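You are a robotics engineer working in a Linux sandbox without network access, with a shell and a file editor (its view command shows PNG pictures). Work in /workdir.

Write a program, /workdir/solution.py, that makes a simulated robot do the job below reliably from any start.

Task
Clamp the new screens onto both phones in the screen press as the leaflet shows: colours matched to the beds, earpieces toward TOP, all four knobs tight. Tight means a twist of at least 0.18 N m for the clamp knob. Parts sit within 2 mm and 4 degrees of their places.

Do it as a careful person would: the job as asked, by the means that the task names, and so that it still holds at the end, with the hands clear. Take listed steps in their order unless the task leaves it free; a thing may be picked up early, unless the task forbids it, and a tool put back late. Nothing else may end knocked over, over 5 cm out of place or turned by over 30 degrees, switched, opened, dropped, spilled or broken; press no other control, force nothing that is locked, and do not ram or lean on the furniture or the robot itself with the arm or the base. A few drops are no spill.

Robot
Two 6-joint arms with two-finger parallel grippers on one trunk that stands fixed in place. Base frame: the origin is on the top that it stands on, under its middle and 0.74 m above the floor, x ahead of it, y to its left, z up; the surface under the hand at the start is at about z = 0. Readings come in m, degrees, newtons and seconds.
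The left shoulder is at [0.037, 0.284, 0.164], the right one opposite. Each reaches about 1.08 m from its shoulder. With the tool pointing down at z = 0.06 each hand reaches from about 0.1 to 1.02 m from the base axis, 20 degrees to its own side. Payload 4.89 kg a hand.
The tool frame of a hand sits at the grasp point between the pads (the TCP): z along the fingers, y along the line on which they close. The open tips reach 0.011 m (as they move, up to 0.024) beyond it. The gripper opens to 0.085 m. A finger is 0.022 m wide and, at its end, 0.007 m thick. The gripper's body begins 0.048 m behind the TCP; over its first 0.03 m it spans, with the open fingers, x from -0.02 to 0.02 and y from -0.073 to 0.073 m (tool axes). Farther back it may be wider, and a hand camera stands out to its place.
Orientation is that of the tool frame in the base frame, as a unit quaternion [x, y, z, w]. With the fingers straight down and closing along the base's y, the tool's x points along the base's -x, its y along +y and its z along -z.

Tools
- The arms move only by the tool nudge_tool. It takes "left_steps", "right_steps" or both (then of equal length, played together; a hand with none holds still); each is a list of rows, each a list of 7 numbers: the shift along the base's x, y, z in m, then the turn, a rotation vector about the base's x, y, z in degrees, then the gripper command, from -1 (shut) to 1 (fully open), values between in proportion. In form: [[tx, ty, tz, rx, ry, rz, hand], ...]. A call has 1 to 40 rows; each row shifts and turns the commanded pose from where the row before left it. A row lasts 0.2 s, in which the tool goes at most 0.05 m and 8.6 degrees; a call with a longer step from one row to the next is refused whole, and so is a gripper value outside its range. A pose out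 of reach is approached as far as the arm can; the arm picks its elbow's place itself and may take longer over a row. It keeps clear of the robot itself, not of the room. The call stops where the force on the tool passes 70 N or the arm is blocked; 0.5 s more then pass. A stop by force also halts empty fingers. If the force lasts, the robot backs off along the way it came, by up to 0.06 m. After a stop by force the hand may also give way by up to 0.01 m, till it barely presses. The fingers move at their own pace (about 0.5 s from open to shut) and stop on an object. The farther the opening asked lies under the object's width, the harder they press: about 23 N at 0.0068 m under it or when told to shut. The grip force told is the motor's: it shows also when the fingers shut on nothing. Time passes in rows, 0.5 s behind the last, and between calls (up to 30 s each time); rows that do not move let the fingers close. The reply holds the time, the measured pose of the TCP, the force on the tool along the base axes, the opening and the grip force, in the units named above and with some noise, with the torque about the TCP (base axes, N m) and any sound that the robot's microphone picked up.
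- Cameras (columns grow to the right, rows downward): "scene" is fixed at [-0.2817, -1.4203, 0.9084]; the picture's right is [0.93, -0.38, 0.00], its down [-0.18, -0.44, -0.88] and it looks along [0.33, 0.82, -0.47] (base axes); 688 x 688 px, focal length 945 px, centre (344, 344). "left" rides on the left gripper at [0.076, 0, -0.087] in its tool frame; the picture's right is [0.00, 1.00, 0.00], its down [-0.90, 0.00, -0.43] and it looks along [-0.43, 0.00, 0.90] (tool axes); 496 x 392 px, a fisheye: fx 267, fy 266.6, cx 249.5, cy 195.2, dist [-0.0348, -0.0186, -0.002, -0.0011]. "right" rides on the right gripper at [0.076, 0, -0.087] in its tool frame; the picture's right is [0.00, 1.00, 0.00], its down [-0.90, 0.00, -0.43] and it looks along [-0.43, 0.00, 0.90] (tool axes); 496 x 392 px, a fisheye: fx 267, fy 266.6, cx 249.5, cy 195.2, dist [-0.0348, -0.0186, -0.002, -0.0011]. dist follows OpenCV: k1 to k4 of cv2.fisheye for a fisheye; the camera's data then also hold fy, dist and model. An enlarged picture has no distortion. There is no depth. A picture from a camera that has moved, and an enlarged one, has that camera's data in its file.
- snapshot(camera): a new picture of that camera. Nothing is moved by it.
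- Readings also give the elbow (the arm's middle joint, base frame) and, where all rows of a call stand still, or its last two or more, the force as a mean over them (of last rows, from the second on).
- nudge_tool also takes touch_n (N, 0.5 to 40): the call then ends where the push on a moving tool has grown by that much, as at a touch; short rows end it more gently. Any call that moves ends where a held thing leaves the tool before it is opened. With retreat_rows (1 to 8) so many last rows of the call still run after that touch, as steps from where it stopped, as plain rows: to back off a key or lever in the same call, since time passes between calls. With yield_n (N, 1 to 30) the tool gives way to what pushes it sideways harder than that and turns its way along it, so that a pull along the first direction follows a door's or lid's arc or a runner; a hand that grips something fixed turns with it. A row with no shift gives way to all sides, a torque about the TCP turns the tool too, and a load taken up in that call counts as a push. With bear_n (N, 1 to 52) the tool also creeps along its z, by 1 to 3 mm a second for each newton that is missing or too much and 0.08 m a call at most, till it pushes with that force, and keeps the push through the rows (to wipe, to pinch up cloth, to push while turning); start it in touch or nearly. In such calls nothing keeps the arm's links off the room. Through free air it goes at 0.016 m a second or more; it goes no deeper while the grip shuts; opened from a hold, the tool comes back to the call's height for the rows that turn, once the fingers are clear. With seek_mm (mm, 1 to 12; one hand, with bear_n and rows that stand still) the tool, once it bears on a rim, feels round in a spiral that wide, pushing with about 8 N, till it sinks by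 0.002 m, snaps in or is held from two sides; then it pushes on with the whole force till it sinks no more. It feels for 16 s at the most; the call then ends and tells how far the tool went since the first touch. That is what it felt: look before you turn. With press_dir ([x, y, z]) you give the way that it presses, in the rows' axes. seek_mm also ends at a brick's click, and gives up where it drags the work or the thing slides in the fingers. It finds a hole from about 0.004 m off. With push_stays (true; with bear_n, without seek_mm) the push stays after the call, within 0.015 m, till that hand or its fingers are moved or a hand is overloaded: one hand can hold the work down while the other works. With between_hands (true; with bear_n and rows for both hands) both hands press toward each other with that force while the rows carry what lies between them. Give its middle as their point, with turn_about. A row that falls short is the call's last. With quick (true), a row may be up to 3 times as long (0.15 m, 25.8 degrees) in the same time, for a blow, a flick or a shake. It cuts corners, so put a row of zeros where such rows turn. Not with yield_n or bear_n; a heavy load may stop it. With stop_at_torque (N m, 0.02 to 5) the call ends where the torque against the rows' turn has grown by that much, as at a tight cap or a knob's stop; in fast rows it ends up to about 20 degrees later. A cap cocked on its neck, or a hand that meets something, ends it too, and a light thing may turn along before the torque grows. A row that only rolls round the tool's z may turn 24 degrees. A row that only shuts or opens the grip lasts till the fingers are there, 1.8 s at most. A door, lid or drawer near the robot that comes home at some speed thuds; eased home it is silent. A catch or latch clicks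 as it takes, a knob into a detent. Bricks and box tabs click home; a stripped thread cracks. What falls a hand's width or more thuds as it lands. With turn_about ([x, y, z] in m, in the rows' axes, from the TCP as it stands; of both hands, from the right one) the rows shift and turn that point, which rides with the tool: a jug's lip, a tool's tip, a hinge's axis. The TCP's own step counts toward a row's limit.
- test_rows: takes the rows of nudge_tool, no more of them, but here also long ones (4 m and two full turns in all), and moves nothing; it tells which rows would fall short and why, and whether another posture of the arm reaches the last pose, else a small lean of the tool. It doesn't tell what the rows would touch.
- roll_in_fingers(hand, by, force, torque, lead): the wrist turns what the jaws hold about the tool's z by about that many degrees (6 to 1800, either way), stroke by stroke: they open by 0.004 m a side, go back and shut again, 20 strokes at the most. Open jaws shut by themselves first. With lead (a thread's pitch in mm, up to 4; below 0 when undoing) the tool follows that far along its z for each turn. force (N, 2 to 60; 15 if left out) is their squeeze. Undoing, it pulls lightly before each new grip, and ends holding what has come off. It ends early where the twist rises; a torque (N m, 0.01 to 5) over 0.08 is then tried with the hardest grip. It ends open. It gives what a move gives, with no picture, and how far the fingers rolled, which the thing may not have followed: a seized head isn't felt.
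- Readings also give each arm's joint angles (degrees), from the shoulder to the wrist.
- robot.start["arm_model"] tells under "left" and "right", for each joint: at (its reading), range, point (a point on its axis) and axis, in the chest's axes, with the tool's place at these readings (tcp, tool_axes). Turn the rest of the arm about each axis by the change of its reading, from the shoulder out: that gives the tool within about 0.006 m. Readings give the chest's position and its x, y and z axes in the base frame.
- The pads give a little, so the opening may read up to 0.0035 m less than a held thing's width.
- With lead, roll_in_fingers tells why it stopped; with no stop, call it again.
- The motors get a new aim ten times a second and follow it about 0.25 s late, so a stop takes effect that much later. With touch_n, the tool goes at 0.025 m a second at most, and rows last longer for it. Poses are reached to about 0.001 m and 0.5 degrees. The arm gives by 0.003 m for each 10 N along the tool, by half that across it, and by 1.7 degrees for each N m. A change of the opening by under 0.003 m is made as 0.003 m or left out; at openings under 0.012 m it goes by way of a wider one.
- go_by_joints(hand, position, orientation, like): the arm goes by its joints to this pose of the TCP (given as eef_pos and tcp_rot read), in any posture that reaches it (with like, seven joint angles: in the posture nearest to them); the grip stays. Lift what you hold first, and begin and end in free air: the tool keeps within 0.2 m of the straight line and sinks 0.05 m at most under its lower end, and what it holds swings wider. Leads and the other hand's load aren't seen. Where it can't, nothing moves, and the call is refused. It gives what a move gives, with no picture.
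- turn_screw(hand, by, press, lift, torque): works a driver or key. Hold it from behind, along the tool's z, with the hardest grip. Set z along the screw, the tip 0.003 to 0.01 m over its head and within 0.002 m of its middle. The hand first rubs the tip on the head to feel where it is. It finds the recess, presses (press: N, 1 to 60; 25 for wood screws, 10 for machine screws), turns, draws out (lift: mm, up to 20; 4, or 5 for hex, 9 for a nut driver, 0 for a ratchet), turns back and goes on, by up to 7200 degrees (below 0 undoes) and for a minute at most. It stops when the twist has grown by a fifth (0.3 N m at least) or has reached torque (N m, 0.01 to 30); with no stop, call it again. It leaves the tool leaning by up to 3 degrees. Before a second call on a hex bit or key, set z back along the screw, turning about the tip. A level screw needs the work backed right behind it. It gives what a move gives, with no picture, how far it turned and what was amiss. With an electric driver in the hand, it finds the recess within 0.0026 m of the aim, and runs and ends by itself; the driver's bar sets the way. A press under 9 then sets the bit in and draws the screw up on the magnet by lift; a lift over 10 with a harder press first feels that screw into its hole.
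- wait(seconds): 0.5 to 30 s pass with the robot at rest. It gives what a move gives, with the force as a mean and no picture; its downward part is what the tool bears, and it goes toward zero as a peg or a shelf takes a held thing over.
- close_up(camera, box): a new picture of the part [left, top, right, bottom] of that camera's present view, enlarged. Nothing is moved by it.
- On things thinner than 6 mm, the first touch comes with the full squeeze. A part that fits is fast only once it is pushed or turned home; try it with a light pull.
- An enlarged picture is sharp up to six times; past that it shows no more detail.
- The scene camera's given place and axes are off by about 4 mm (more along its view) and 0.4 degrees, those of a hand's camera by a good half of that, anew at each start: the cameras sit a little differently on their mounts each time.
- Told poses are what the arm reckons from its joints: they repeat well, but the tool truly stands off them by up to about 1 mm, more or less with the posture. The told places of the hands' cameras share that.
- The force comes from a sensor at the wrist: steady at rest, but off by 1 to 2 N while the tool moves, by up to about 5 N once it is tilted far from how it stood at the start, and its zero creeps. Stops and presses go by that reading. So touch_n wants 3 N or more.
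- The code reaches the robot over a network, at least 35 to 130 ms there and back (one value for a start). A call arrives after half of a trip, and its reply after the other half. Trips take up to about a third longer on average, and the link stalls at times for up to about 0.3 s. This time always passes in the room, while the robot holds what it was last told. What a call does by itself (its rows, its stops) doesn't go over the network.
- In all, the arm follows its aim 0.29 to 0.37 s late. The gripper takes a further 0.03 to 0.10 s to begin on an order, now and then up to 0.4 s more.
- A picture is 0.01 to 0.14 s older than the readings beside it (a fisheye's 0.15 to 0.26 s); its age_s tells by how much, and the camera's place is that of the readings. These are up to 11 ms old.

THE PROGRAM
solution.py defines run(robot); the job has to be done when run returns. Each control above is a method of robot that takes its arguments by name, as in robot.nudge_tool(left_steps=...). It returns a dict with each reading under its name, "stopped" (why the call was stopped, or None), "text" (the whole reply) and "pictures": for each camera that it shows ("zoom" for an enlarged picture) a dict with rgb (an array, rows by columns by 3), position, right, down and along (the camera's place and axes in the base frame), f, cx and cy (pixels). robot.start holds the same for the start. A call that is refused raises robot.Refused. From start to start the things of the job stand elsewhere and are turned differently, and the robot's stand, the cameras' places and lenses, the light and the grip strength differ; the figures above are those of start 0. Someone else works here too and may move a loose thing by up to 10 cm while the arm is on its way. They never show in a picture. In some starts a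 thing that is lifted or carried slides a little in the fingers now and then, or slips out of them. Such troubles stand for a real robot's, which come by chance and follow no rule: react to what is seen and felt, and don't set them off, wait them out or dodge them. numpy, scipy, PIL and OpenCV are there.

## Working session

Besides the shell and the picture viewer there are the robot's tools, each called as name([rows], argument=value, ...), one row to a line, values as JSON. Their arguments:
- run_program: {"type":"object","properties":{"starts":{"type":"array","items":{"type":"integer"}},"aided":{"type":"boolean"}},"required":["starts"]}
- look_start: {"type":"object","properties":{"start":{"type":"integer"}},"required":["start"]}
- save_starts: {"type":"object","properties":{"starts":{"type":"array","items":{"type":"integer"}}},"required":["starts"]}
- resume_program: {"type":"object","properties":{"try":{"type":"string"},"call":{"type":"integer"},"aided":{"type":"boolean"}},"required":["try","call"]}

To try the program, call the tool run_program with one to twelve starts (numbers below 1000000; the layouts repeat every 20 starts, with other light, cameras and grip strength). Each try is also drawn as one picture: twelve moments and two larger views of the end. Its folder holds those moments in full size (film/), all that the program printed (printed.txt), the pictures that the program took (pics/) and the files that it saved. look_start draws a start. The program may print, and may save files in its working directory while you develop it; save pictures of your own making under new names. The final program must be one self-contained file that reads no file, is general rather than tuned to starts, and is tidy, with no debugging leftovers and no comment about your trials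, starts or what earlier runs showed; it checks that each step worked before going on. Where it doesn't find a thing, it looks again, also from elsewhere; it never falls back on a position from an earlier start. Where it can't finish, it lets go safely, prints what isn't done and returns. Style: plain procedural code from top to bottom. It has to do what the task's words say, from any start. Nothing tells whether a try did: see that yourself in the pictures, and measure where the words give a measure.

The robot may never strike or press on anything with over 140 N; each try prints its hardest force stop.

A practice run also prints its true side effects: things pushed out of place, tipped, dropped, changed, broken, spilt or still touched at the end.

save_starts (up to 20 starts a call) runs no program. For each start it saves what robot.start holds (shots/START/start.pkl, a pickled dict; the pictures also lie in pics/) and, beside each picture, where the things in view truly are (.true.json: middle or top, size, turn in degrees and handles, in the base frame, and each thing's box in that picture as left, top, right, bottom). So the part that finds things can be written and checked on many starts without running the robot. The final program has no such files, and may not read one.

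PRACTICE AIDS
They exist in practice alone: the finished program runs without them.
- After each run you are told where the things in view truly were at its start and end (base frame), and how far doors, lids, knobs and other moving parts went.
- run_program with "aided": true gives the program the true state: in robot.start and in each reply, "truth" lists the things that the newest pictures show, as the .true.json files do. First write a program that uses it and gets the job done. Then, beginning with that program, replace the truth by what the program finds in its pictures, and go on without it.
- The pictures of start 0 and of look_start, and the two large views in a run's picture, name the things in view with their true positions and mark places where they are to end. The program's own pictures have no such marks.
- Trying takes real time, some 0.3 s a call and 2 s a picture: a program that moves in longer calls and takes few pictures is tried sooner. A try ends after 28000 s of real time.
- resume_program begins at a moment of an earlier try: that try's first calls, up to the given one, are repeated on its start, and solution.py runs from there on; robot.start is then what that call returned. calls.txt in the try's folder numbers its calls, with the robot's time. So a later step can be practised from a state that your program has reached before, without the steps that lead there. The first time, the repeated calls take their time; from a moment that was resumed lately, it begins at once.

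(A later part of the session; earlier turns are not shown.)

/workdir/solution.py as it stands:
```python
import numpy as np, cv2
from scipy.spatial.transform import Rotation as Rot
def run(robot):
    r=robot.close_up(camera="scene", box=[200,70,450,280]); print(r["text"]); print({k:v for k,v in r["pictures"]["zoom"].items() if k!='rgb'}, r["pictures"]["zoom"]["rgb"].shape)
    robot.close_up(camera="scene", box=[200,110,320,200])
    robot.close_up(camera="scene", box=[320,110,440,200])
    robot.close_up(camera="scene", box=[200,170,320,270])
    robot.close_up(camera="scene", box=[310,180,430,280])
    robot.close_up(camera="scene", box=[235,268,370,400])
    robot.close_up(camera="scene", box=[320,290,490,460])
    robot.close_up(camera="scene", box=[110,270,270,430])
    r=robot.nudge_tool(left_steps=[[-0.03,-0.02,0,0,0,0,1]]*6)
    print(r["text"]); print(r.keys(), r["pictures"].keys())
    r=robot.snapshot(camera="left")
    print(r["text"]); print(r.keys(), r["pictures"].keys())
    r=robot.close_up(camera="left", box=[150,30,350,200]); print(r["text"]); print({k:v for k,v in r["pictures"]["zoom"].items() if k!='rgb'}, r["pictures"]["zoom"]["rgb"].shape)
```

```bash
cd /workdir; ls -R runs/002_start1; cat runs/002_start1/calls.txt; python3 -c "
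import cv2,numpy as np,glob
f=sorted(glob.glob('runs/002_start1/pics/*zoom*.png'))
print(f)
ims=[cv2.resize(cv2.imread(x),(688,688)) for x in f]
cv2.imwrite('pics/a.png',np.vstack([np.hstack(ims[1:3]),np.hstack(ims[3:5])]))
cv2.imwrite('pics/b.png',np.vstack([np.hstack(ims[5:7]),np.hstack(ims[7:9])]))
"
```

```text
runs/002_start1:
calls.txt
film
film.png
pics
printed.txt
solution.py

runs/002_start1/film:
00_0s.png
01_0s.png
02_0s.png
03_0s.png
04_0s.png
05_0s.png
06_3s.png
07_3s.png
08_3s.png
09_3s.png
10_3s.png
11_3s.png

runs/002_start1/pics:
000_left.json
000_left.png
000_right.json
000_right.png
000_scene.json
000_scene.png
001_zoom.json
001_zoom.png
002_zoom.json
002_zoom.png
003_zoom.json
003_zoom.png
004_zoom.json
004_zoom.png
005_zoom.json
005_zoom.png
006_zoom.json
006_zoom.png
007_zoom.json
007_zoom.png
008_zoom.json
008_zoom.png
010_left.json
010_left.png
011_zoom.json
011_zoom.png
1 0.1 s close_up
2 0.2 s close_up
3 0.4 s close_up
4 0.5 s close_up
5 0.6 s close_up
6 0.8 s close_up
7 0.9 s close_up
8 1.0 s close_up
9 3.0 s nudge_tool
10 3.2 s snapshot
11 3.3 s close_up
['runs/002_start1/pics/001_zoom.png', 'runs/002_start1/pics/002_zoom.png', 'runs/002_start1/pics/003_zoom.png', 'runs/002_start1/pics/004_zoom.png', 'runs/002_start1/pics/005_zoom.png', 'runs/002_start1/pics/006_zoom.png', 'runs/002_start1/pics/007_zoom.png', 'runs/002_start1/pics/008_zoom.png', 'runs/002_start1/pics/011_zoom.png']
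```

View /workdir/pics/a.png

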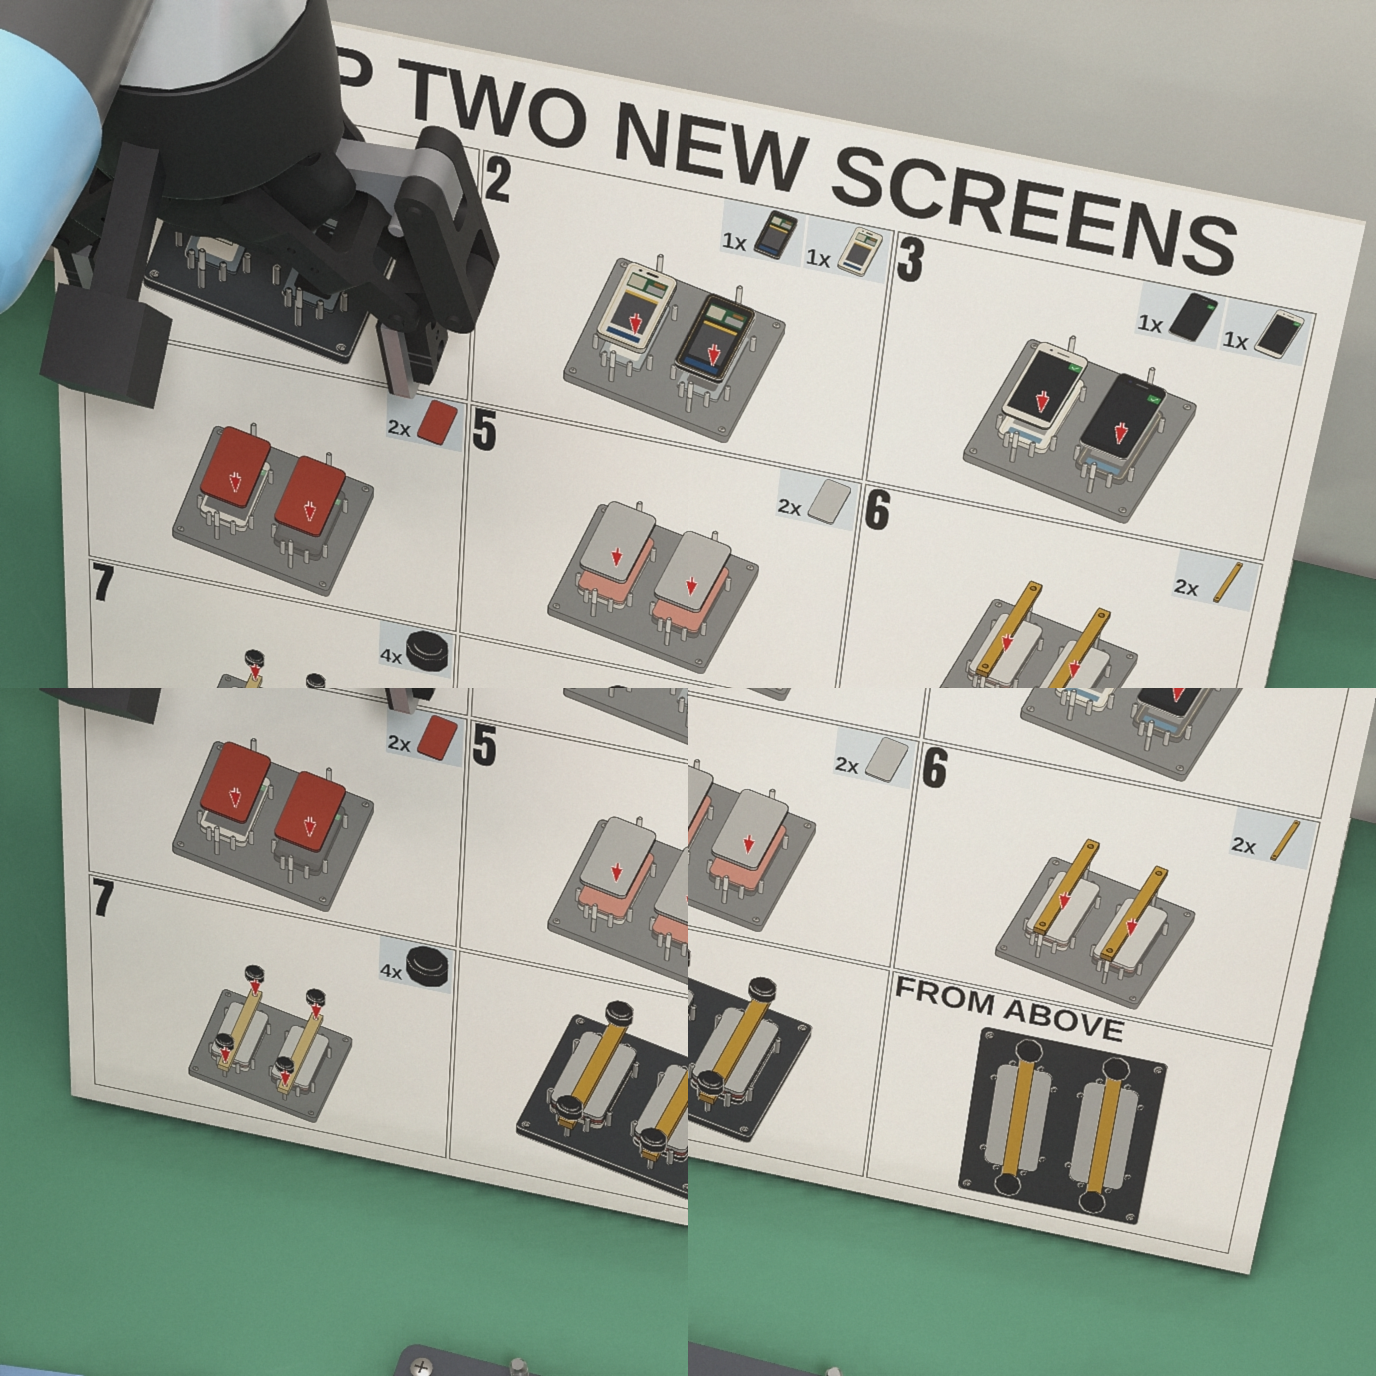

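View /workdir/pics/b.png

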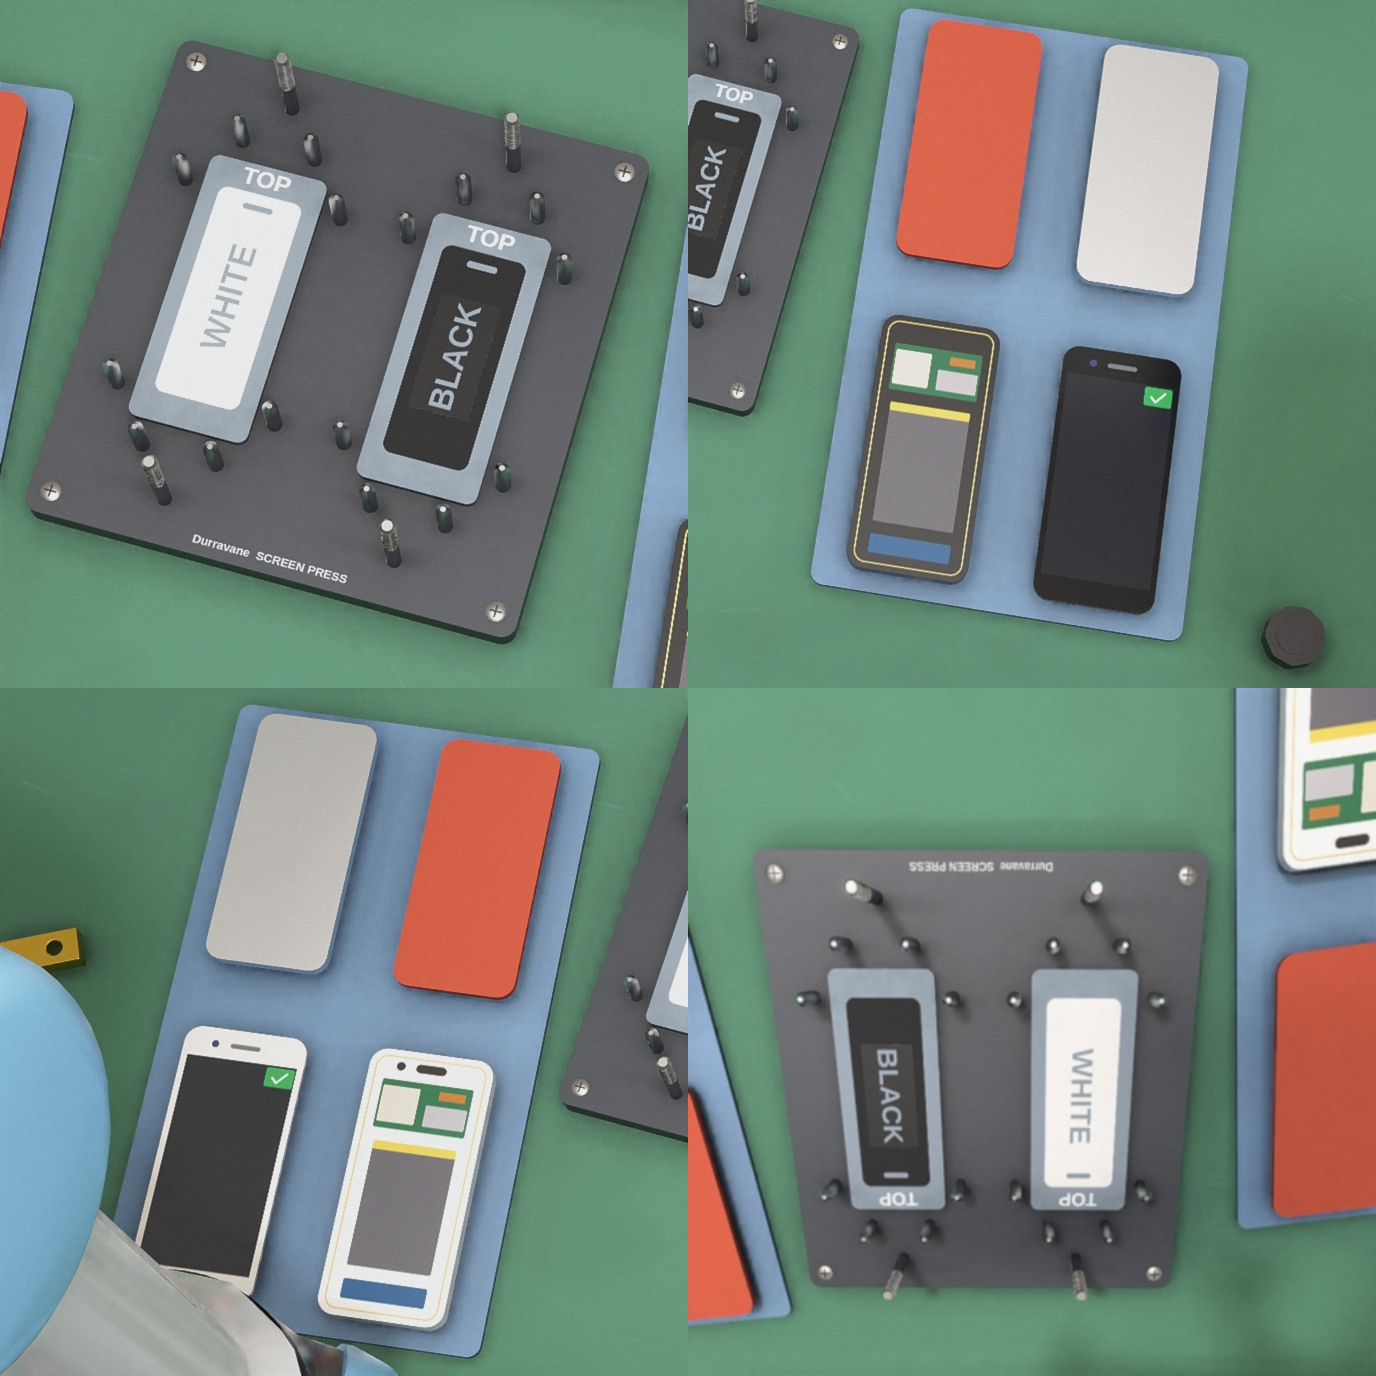

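```bash
cd /workdir; python3 -c "
import cv2,numpy as np
ims=[cv2.resize(cv2.imread('shots/%d/pics/000_scene.png'%i),(460,460),interpolation=cv2.INTER_AREA) for i in range(4,20)]
cv2.imwrite('pics/m.png',np.vstack([np.hstack(ims[k:k+4]) for k in range(0,16,4)]))
"
```

```text
(no output)
```

View /workdir/pics/m.png

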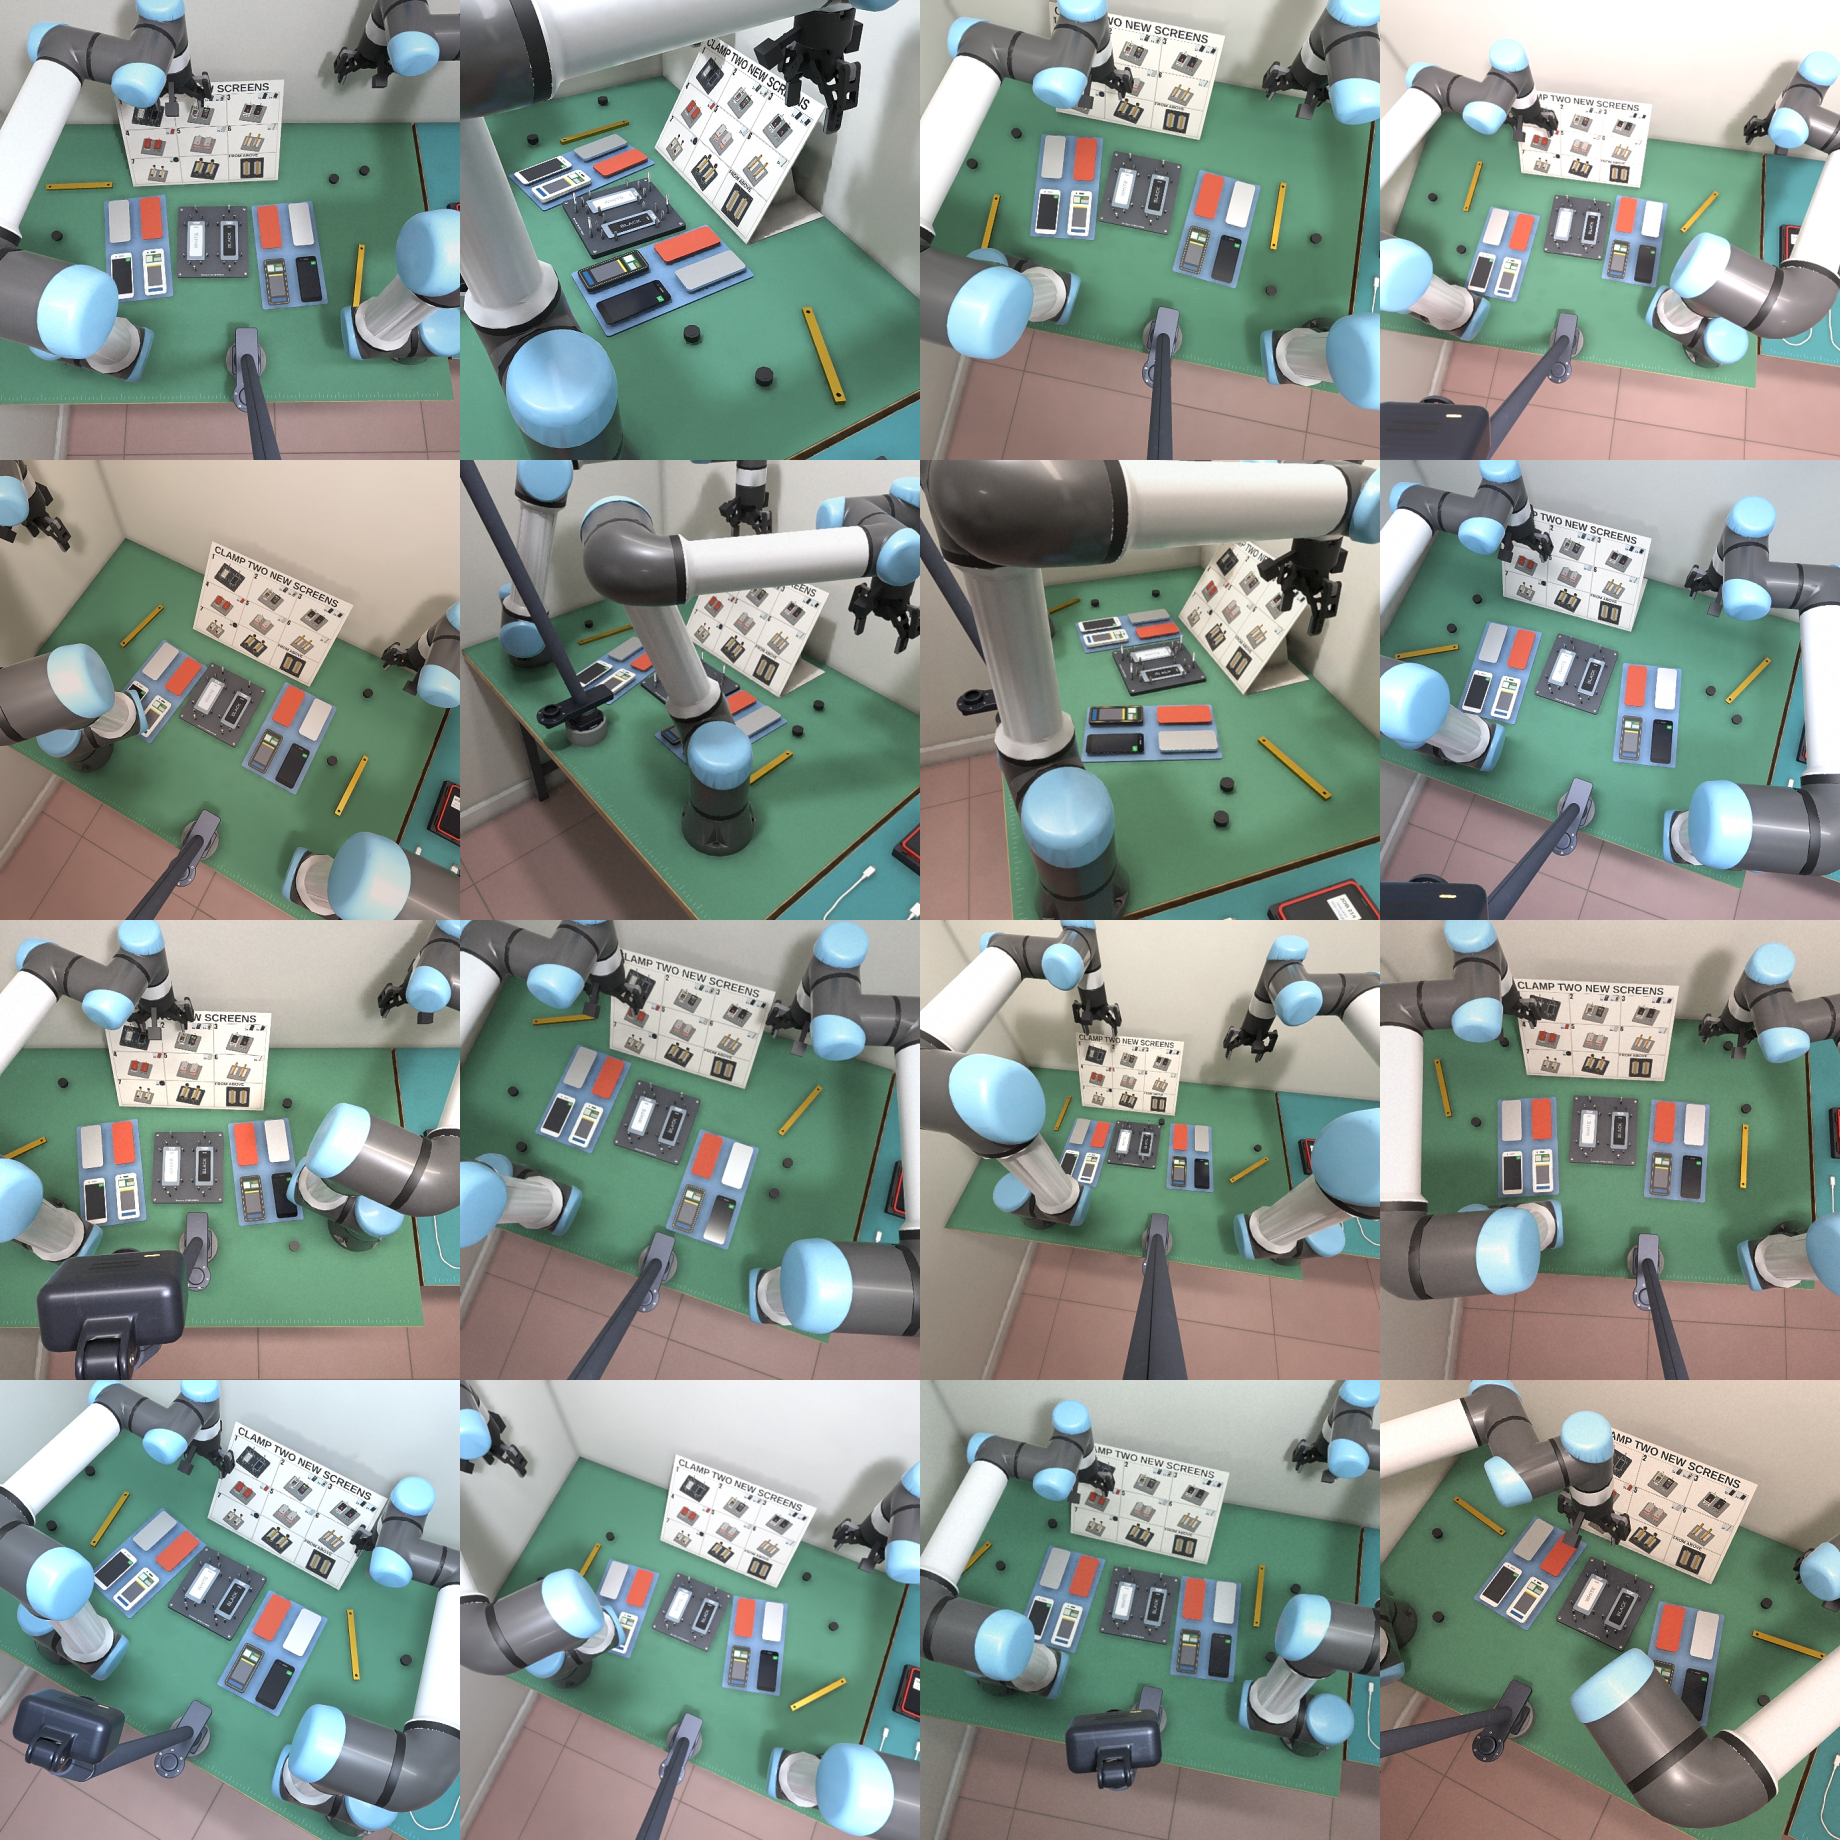

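look_start(start=14)

```text
clock: 0.0
left_eef_pos: [0.5843, 0.2662, 0.3461]
left_tcp_rot: [0.0, 1.0, -0.001, 0.0]
left_ft_force: [0.0, 0.0, 0.0]
left_ft_torque: [0.0, 0.0, 0.0]
left_grip_width: 0.0852
left_grip_force: 0.0
left_joint angles: [2.1, 5.1, 0.0, 84.8, 89.9, 89.9, 2.1]
left_elbow: [0.0973, 0.412, 0.5869]
right_eef_pos: [0.559, -0.2058, 0.3215]
right_tcp_rot: [0.0, 1.0, 0.0, 0.0]
right_ft_force: [0.0, 0.0, 0.0]
right_ft_torque: [0.0, 0.0, 0.0]
right_grip_width: 0.0852
right_grip_force: 0.1
right_joint angles: [9.0, 4.7, 0.0, 88.8, 93.5, 90.0, 9.0]
right_elbow: [0.0929, -0.4081, 0.5881]
chest position: [0.0001, 0.0, 0.1641]
chest axes: [[1.0, -0.0002, 0.0], [0.0002, 1.0, 0.0], [0.0, 0.0, 1.0]]
head pan, tilt: [7.3, 62.0]
pictures: runs/003_start14/pics/000_scene.png, runs/003_start14/pics/000_right.png, runs/003_start14/pics/000_left.png
```

View /workdir/runs/003_start14/pics/000_scene.png

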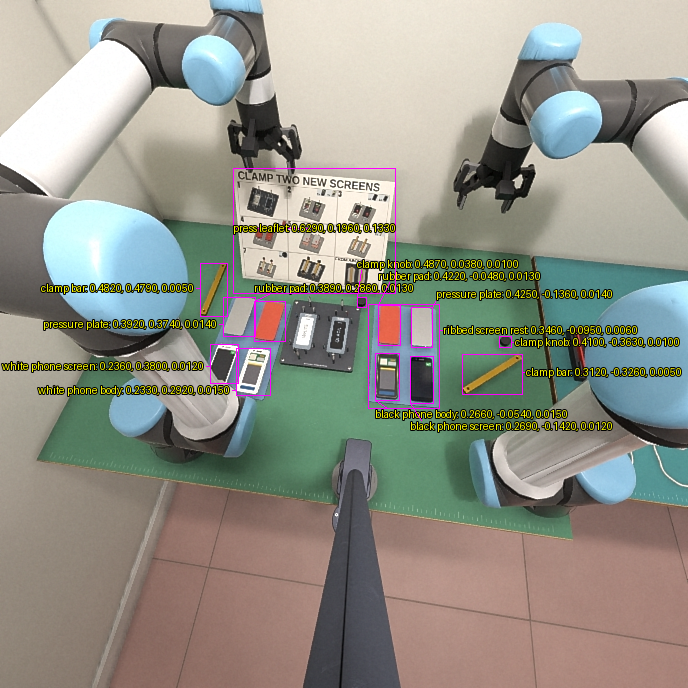

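```bash
mkdir -p /workdir/dev; cd /workdir; cat > dev/lib0.py <<'EOF'
import numpy as np, cv2, pickle
from scipy.spatial.transform import Rotation as Rot
DOWN=np.diag([-1.,1,-1])
S={}
def Rz(d): return Rot.from_euler('z',d,degrees=True).as_matrix()
def Ry(d): return Rot.from_euler('y',d,degrees=True).as_matrix()
def Rx(d): return Rot.from_euler('x',d,degrees=True).as_matrix()
def upd(r):
    S.update({k:v for k,v in r.items() if k!='pictures'}); return r
def pose(h): return np.array(S[h+'_eef_pos']), Rot.from_quat(S[h+'_tcp_rot']).as_matrix()
G={'left':1,'right':1}
def rows_to(h,p,R,step=0.04,ang=8):
    p0,R0=pose(h); d=np.array(p)-p0; rv=Rot.from_matrix(R@R0.T).as_rotvec(degrees=True)
    n=int(max(1,np.ceil(np.linalg.norm(d)/step),np.ceil(np.linalg.norm(rv)/ang)))
    return [[*(d/n),*(rv/n),G[h]] for _ in range(n)]
def move(robot,h,p,R,step=0.04,still=2,**kw):
    rows=rows_to(h,p,R,step)+[[0,0,0,0,0,0,G[h]]]*still
    for i in range(0,len(rows),40):
        r=upd(robot.nudge_tool(**{h+'_steps':[[float(v) for v in x] for x in rows[i:i+40]]},**kw))
        if r['stopped']: print('STOP',r['stopped']); break
    return r
def project(c,P):
    P=np.atleast_2d(P)-c['position']; X=P@np.array([c['right'],c['down'],c['along']]).T
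    if c.get('model')=='fisheye':
        r=np.hypot(X[:,0],X[:,1])+1e-12; t=np.arctan2(r,X[:,2]); k=c['dist']
        td=t*(1+k[0]*t**2+k[1]*t**4+k[2]*t**6+k[3]*t**8)
        return np.c_[c['cx']+c['f']*td*X[:,0]/r,c['cy']+c['fy']*td*X[:,1]/r]
    return np.c_[c['cx']+c['f']*X[:,0]/X[:,2],c['cy']+c['f']*X[:,1]/X[:,2]]
LOG=[]
def snap(robot,h,tag=''):
    c=robot.snapshot(camera=h)['pictures'][h]; c['tag']=tag; c['hand']=h; c['tool']=pose(h); LOG.append(c); return c
def zoom(robot,h,c,P,tag='',m=4):
    uv=project(c,P); lo=np.maximum(uv.min(0)-m,0); hi=np.minimum(uv.max(0)+m,[495,391])
    z=robot.close_up(camera=h,box=[int(lo[0]),int(lo[1]),int(hi[0])+1,int(hi[1])+1])['pictures']['zoom']; z['tag']=tag; z['hand']=h; z['tool']=pose(h); LOG.append(z); return z
def box(c,sx,sy,z=(0,)):
    return np.array([[c[0]+a*sx/2,c[1]+b*sy/2,zz] for a in(-1,0,1) for b in (-1,0,1) for zz in z])
def dump(): pickle.dump(LOG,open('log.pkl','wb'))
EOF
cat dev/lib0.py > solution.py; cat >> solution.py <<'EOF'
def run(robot):
    upd(robot.start)
    C=np.array([0.345,0.135,0.0])
    h='left'
    for yaw,z,back,tilt in [(0,0.2,0.0,0),(60,0.2,0,0),(120,0.2,0.0,0),(-60,0.2,0,0),(-120,0.2,0,0),(0,0.2,-0.0,25),(0,0.10,0.06,-20),(90,0.09,0.10,-25)]:
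        R=Rz(yaw)@Ry(tilt)@DOWN
        p=C+Rz(yaw)@np.array([0.02-back+(0.09 if tilt>0 else 0),0,z])
        r=move(robot,h,p,R)
        print(yaw,pose(h)[0]-p,S['left_joint angles'])
        c=snap(robot,h,'press')
        zoom(robot,h,c,box(C,0.23,0.21,(0,0.06)),'press')
        if yaw in (0,90):
            for dx in(-0.055,0.055):
                for dy in(-0.045,0.045):
                    zoom(robot,h,c,box(C+[dx,dy,0],0.11,0.10,(0.01,0.06)),'quad')
    move(robot,h,[0.4,0.3,0.25],DOWN)
    for tgt in ([0.198,0.37,0.02],[0.209,0.283,0.02],[0.236,0.556,0.02]):
        for hh in ('left','right'):
            p0,R0=pose(hh)
            d=np.array(tgt)-p0
            r=robot.test_rows(**{hh+'_steps':[[d[0],d[1],0,0,0,0,1],[0,0,d[2],0,0,0,1]]})
            print(hh,tgt,{k:v for k,v in r.items() if k not in('pictures','truth')})
    # knob and rest from the side
    move(robot,h,[0.42,0.459,0.08],Ry(-30)@DOWN)
    c=snap(robot,h,'knob'); zoom(robot,h,c,box([0.486,0.459],0.04,0.04,(0,0.03)),'knob')
    move(robot,h,[0.42,0.459,0.15],DOWN)
    move(robot,h,[0.36,0.5,0.15],Rz(-90)@DOWN)
    move(robot,h,[0.36,0.5,0.06],Rz(-90)@Ry(-40)@DOWN)
    c=snap(robot,h,'rest'); zoom(robot,h,c,box([0.35,0.39],0.16,0.1,(0,0.02)),'rest')
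    move(robot,h,[0.36,0.5,0.2],Rz(-90)@DOWN)
    dump()
EOF
```

```text
(no output)
```

run_program(starts=[1])

```text
start 1: the program ran to its end; ended at 48 s after 56 calls; force stops 0; side effects: none; picture: runs/004_start1/film.png
truly, at the start (base frame, m): white phone body middle [0.209, 0.283, 0.015], turned -83.0 degrees; white phone screen middle [0.198, 0.37, 0.012], turned -83.0 degrees; rubber pad middle [0.364, 0.303, 0.013], turned -83.0 degrees; pressure plate middle [0.352, 0.391, 0.014], turned -83.0 degrees; clamp bar middle [0.236, 0.556, 0.005], turned -152.0 degrees; black phone body middle [0.271, -0.047, 0.015], turned -84.0 degrees; black phone screen middle [0.281, -0.135, 0.012], turned -84.0 degrees; rubber pad middle [0.426, -0.03, 0.013], turned -84.0 degrees; pressure plate middle [0.436, -0.117, 0.014], turned -84.0 degrees; clamp bar middle [0.539, -0.34, 0.005], turned -46.0 degrees; clamp knob middle [0.32, 0.578, 0.01], turned -170.0 degrees; clamp knob middle [0.486, 0.459, 0.01], turned -92.0 degrees; clamp knob middle [0.23, -0.235, 0.01], turned -95.0 degrees; clamp knob middle [0.402, -0.372, 0.01], turned 55.0 degrees; press leaflet middle [0.639, 0.177, 0.133], turned -88.0 degrees; ribbed screen rest middle [0.281, 0.337, 0.006], turned -83.0 degrees
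truly, at the end (base frame, m): white phone body middle [0.209, 0.283, 0.015], turned -83.0 degrees; white phone screen middle [0.198, 0.37, 0.012], turned -83.0 degrees; rubber pad middle [0.364, 0.303, 0.013], turned -83.0 degrees; pressure plate middle [0.352, 0.391, 0.014], turned -83.0 degrees; clamp bar middle [0.236, 0.556, 0.005], turned -152.0 degrees; black phone body middle [0.271, -0.047, 0.015], turned -84.0 degrees; black phone screen middle [0.281, -0.135, 0.012], turned -84.0 degrees; rubber pad middle [0.426, -0.03, 0.013], turned -84.0 degrees; pressure plate middle [0.436, -0.117, 0.014], turned -84.0 degrees; clamp bar middle [0.539, -0.34, 0.005], turned -46.0 degrees; clamp knob middle [0.32, 0.578, 0.01], turned -170.0 degrees; clamp knob middle [0.486, 0.459, 0.01], turned -92.0 degrees; clamp knob middle [0.23, -0.235, 0.01], turned -95.0 degrees; clamp knob middle [0.402, -0.372, 0.01], turned 55.0 degrees; ribbed screen rest middle [0.281, 0.337, 0.006], turned -83.0 degrees; ribbed screen rest middle [0.354, -0.082, 0.006], turned -84.0 degrees
rom here; it does with the tool turned by [0.0, 30.0, 0.0] degrees about the base axes)"}
right [0.198, 0.37, 0.02] {'stopped': None, 'text': 'right hand would fall short: row 1, 2 (row 1: the arm would meet the other arm; short by 0.191 m and 0.0 degrees; no clear posture reaches the last pose from here)', 'right hand would fall short': 'row 1, 2 (row 1: the arm would meet the other arm; short by 0.191 m and 0.0 degrees; no clear posture reaches the last pose from here)'}
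left [0.209, 0.283, 0.02] {'stopped': None, 'text': "left hand would fall short: row 2 (row 2: the arm would meet the robot's body; short by 0.118 m and 0.0 degrees; no clear posture reaches the last pose from here; it does with the tool turned by [11.0, 11.0, 0.0] degrees about the base axes)", 'left hand would fall short': "row 2 (row 2: the arm would meet the robot's body; short by 0.118 m and 0.0 degrees; no clear posture reaches the last pose from here; it does with the tool turned by [11.0, 11.0, 0.0] degrees about the base axes)"}
right [0.209, 0.283, 0.02] {'stopped': None, 'text': 'right hand would fall short: row 1, 2 (row 1: the arm would meet the other arm; short by 0.087 m and 0.0 degrees; no clear posture reaches the last pose from here; it does with the tool turned by [0.0, 30.0, 0.0] degrees about the base axes)', 'right hand would fall short': 'row 1, 2 (row 1: the arm would meet the other arm; short by 0.087 m and 0.0 degrees; no clear posture reaches the last pose from here; it does with the tool turned by [0.0, 30.0, 0.0] degrees about the base axes)'}
left [0.236, 0.556, 0.02] {'stopped': None, 'text': "left hand would fall short: row 2 (row 2: the arm would meet the robot's body; short by 0.035 m and 0.0 degrees; no clear posture reaches the last pose from here; it does with the tool turned by [-15.0, 0.0, 0.0] degrees about the base axes)", 'left hand would fall short': "row 2 (row 2: the arm would meet the robot's body; short by 0.035 m and 0.0 degrees; no clear posture reaches the last pose from here; it does with the tool turned by [-15.0, 0.0, 0.0] degrees about the base axes)"}
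right [0.236, 0.556, 0.02] {'stopped': None, 'text': 'right hand would fall short: row 1, 2 (row 1: the arm would meet the other arm; short by 0.376 m and 0.0 degrees; no clear posture reaches the last pose from here)', 'right hand would fall short': 'row 1, 2 (row 1: the arm would meet the other arm; short by 0.376 m and 0.0 degrees; no clear posture reaches the last pose from here)'}
```

```bash
ls /workdir/runs/*/
```

```text
/workdir/runs/002_start1/:
calls.txt
film
film.png
pics
printed.txt
solution.py

/workdir/runs/003_start14/:
pics

/workdir/runs/004_start1/:
calls.txt
film
film.png
log.pkl
pics
printed.txt
solution.py
```

```bash
cd /workdir; cat runs/004_start1/printed.txt | cut -c1-420; cat > dev/mont.py <<'EOF'
import cv2,numpy as np
def mont(ims,name,cols=3,size=None):
    if size: ims=[cv2.resize(i,(size,int(size*i.shape[0]/i.shape[1])),interpolation=cv2.INTER_AREA) for i in ims]
    ims=[cv2.cvtColor(i,cv2.COLOR_GRAY2RGB) if i.ndim==2 else i for i in ims]
    H=max(i.shape[0] for i in ims); W=max(i.shape[1] for i in ims)
    rows=(len(ims)+cols-1)//cols
    o=np.zeros((rows*H,cols*W,3),np.uint8)
    for k,i in enumerate(ims): o[k//cols*H:k//cols*H+i.shape[0],k%cols*W:k%cols*W+i.shape[1]]=i
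    cv2.imwrite('/workdir/pics/'+name+'.png',o[...,::-1])
EOF
cd dev; python3 -c "
import pickle
from mont import *
L=pickle.load(open('../runs/004_start1/log.pkl','rb'))
for i,c in enumerate(L): print(i,c['tag'],c['f'],c['rgb'].shape,c['position'],c['age_s'])
mont([L[i]['rgb'] for i in (0,1,5,15,17,21,23,25,27)],'a')
"
```

```text
0 [-3.e-04  7.e-04  1.e-04] [24.3, -9.6, 0.0, 120.7, 111.1, 90.0, 24.3]
60 [ 0.0004     -0.00062051 -0.0004    ] [22.6, -12.5, 0.0, 123.0, 110.7, 89.9, 82.6]
120 [-0.0006      0.00067949  0.0002    ] [23.8, -15.1, 0.0, 124.8, 109.9, 90.1, 143.5]
-60 [0.         0.00032051 0.0004    ] [27.0, -9.0, 0.0, 120.2, 111.5, 89.8, -32.7]
-120 [-1.00000000e-04  6.20508076e-04  5.00000000e-04] [28.4, -11.3, 0.0, 122.0, 111.1, 89.8, -91.4]
0 [ 0.0005 -0.0006  0.0005] [16.2, 12.7, 0.0, 94.9, 83.3, 83.0, 14.7]
0 [-3.e-04 -2.e-04  1.e-04] [36.2, -9.0, 0.0, 145.5, 152.7, 101.6, 34.4]
90 [0.0002 0.001  0.0002] [44.4, 16.3, 0.0, 109.8, 107.9, 107.7, 137.3]
left [0.198, 0.37, 0.02] {'stopped': None, 'text': "left hand would fall short: row 1, 2 (row 1: the arm would meet the robot's body; short by 0.004 m and 0.0 degrees; no clear posture reaches the last pose from here; it does with the tool turned by [0.0, 30.0, 0.0] degrees about the base axes)", 'left hand would fall short': "row 1, 2 (row 1: the arm would meet the robot's body; short by 0.004 m and 0.0 degrees; no 
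right [0.198, 0.37, 0.02] {'stopped': None, 'text': 'right hand would fall short: row 1, 2 (row 1: the arm would meet the other arm; short by 0.191 m and 0.0 degrees; no clear posture reaches the last pose from here)', 'right hand would fall short': 'row 1, 2 (row 1: the arm would meet the other arm; short by 0.191 m and 0.0 degrees; no clear posture reaches the last pose from here)'}
left [0.209, 0.283, 0.02] {'stopped': None, 'text': "left hand would fall short: row 2 (row 2: the arm would meet the robot's body; short by 0.118 m and 0.0 degrees; no clear posture reaches the last pose from here; it does with the tool turned by [11.0, 11.0, 0.0] degrees about the base axes)", 'left hand would fall short': "row 2 (row 2: the arm would meet the robot's body; short by 0.118 m and 0.0 degrees; no clea
right [0.209, 0.283, 0.02] {'stopped': None, 'text': 'right hand would fall short: row 1, 2 (row 1: the arm would meet the other arm; short by 0.087 m and 0.0 degrees; no clear posture reaches the last pose from here; it does with the tool turned by [0.0, 30.0, 0.0] degrees about the base axes)', 'right hand would fall short': 'row 1, 2 (row 1: the arm would meet the other arm; short by 0.087 m and 0.0 degrees; no cl
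left [0.236, 0.556, 0.02] {'stopped': None, 'text': "left hand would fall short: row 2 (row 2: the arm would meet the robot's body; short by 0.035 m and 0.0 degrees; no clear posture reaches the last pose from here; it does with the tool turned by [-15.0, 0.0, 0.0] degrees about the base axes)", 'left hand would fall short': "row 2 (row 2: the arm would meet the robot's body; short by 0.035 m and 0.0 degrees; no clea
right [0.236, 0.556, 0.02] {'stopped': None, 'text': 'right hand would fall short: row 1, 2 (row 1: the arm would meet the other arm; short by 0.376 m and 0.0 degrees; no clear posture reaches the last pose from here)', 'right hand would fall short': 'row 1, 2 (row 1: the arm would meet the other arm; short by 0.376 m and 0.0 degrees; no clear posture reaches the last pose from here)'}
0 press 267.0 (392, 496, 3) [0.2901 0.1356 0.2872] 0.159
1 press 381.2 (496, 496, 3) [0.2901 0.1356 0.2872] 0.156
2 quad 654.5 (496, 496, 3) [0.2901 0.1357 0.2872] 0.166
3 quad 654.5 (496, 496, 3) [0.2901 0.1357 0.2872] 0.153
4 quad 976.8 (496, 496, 3) [0.2901 0.1357 0.2872] 0.183
5 quad 976.8 (496, 496, 3) [0.2901 0.1357 0.2872] 0.16
6 press 267.0 (392, 496, 3) [0.3184 0.0862 0.2868] 0.178
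7 press 258.7 (496, 496, 3) [0.3184 0.0862 0.2868] 0.175
8 press 267.0 (392, 496, 3) [0.3727 0.087  0.2877] 0.17
9 press 259.6 (496, 496, 3) [0.3727 0.087  0.2877] 0.174
10 press 267.0 (392, 496, 3) [0.3175 0.184  0.2873] 0.167
11 press 258.6 (496, 496, 3) [0.3175 0.184  0.2873] 0.154
12 press 267.0 (392, 496, 3) [0.3732 0.1845 0.2874] 0.182
13 press 259.5 (496, 496, 3) [0.3732 0.1845 0.2874] 0.169
14 press 267.0 (392, 496, 3) [0.4249 0.1348 0.3114] 0.169
15 press 454.1 (496, 496, 3) [0.4248 0.1348 0.3114] 0.166
16 quad 813.3 (496, 496, 3) [0.4248 0.1348 0.3114] 0.166
17 quad 814.7 (496, 496, 3) [0.4248 0.1348 0.3114] 0.173
18 quad 983.8 (496, 496, 3) [0.4248 0.1348 0.3114] 0.16
19 quad 980.8 (496, 496, 3) [0.4248 0.1348 0.3114] 0.154
20 press 267.0 (392, 496, 3) [0.2048 0.1349 0.156 ] 0.184
21 press 115.7 (496, 496, 3) [0.2048 0.1349 0.1561] 0.161
22 quad 347.5 (496, 496, 3) [0.2049 0.1349 0.1561] 0.158
23 quad 348.6 (496, 496, 3) [0.2049 0.1349 0.1561] 0.176
24 quad 720.2 (496, 496, 3) [0.2049 0.1349 0.1561] 0.153
25 quad 718.5 (496, 496, 3) [0.2049 0.1349 0.1561] 0.183
26 press 267.0 (392, 496, 3) [ 0.3463 -0.0496  0.1368] 0.173
27 press 199.4 (496, 496, 3) [ 0.3463 -0.0495  0.1368] 0.173
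28 quad 471.4 (496, 496, 3) [ 0.3462 -0.0495  0.1368] 0.17
29 quad 739.0 (496, 496, 3) [ 0.3462 -0.0496  0.1368] 0.181
30 quad 472.3 (496, 496, 3) [ 0.3462 -0.0496  0.1368] 0.178
31 quad 743.6 (496, 496, 3) [ 0.3462 -0.0496  0.1368] 0.165
32 knob 267.0 (392, 496, 3) [0.3122 0.4509 0.1291] 0.159
33 knob 1850.3 (496, 496, 3) [0.3121 0.4509 0.1291] 0.179
34 rest 267.0 (392, 496, 3) [0.3612 0.6138 0.0781] 0.165
35 rest 529.3 (496, 496, 3) [0.3612 0.6138 0.0781] 0.166
```

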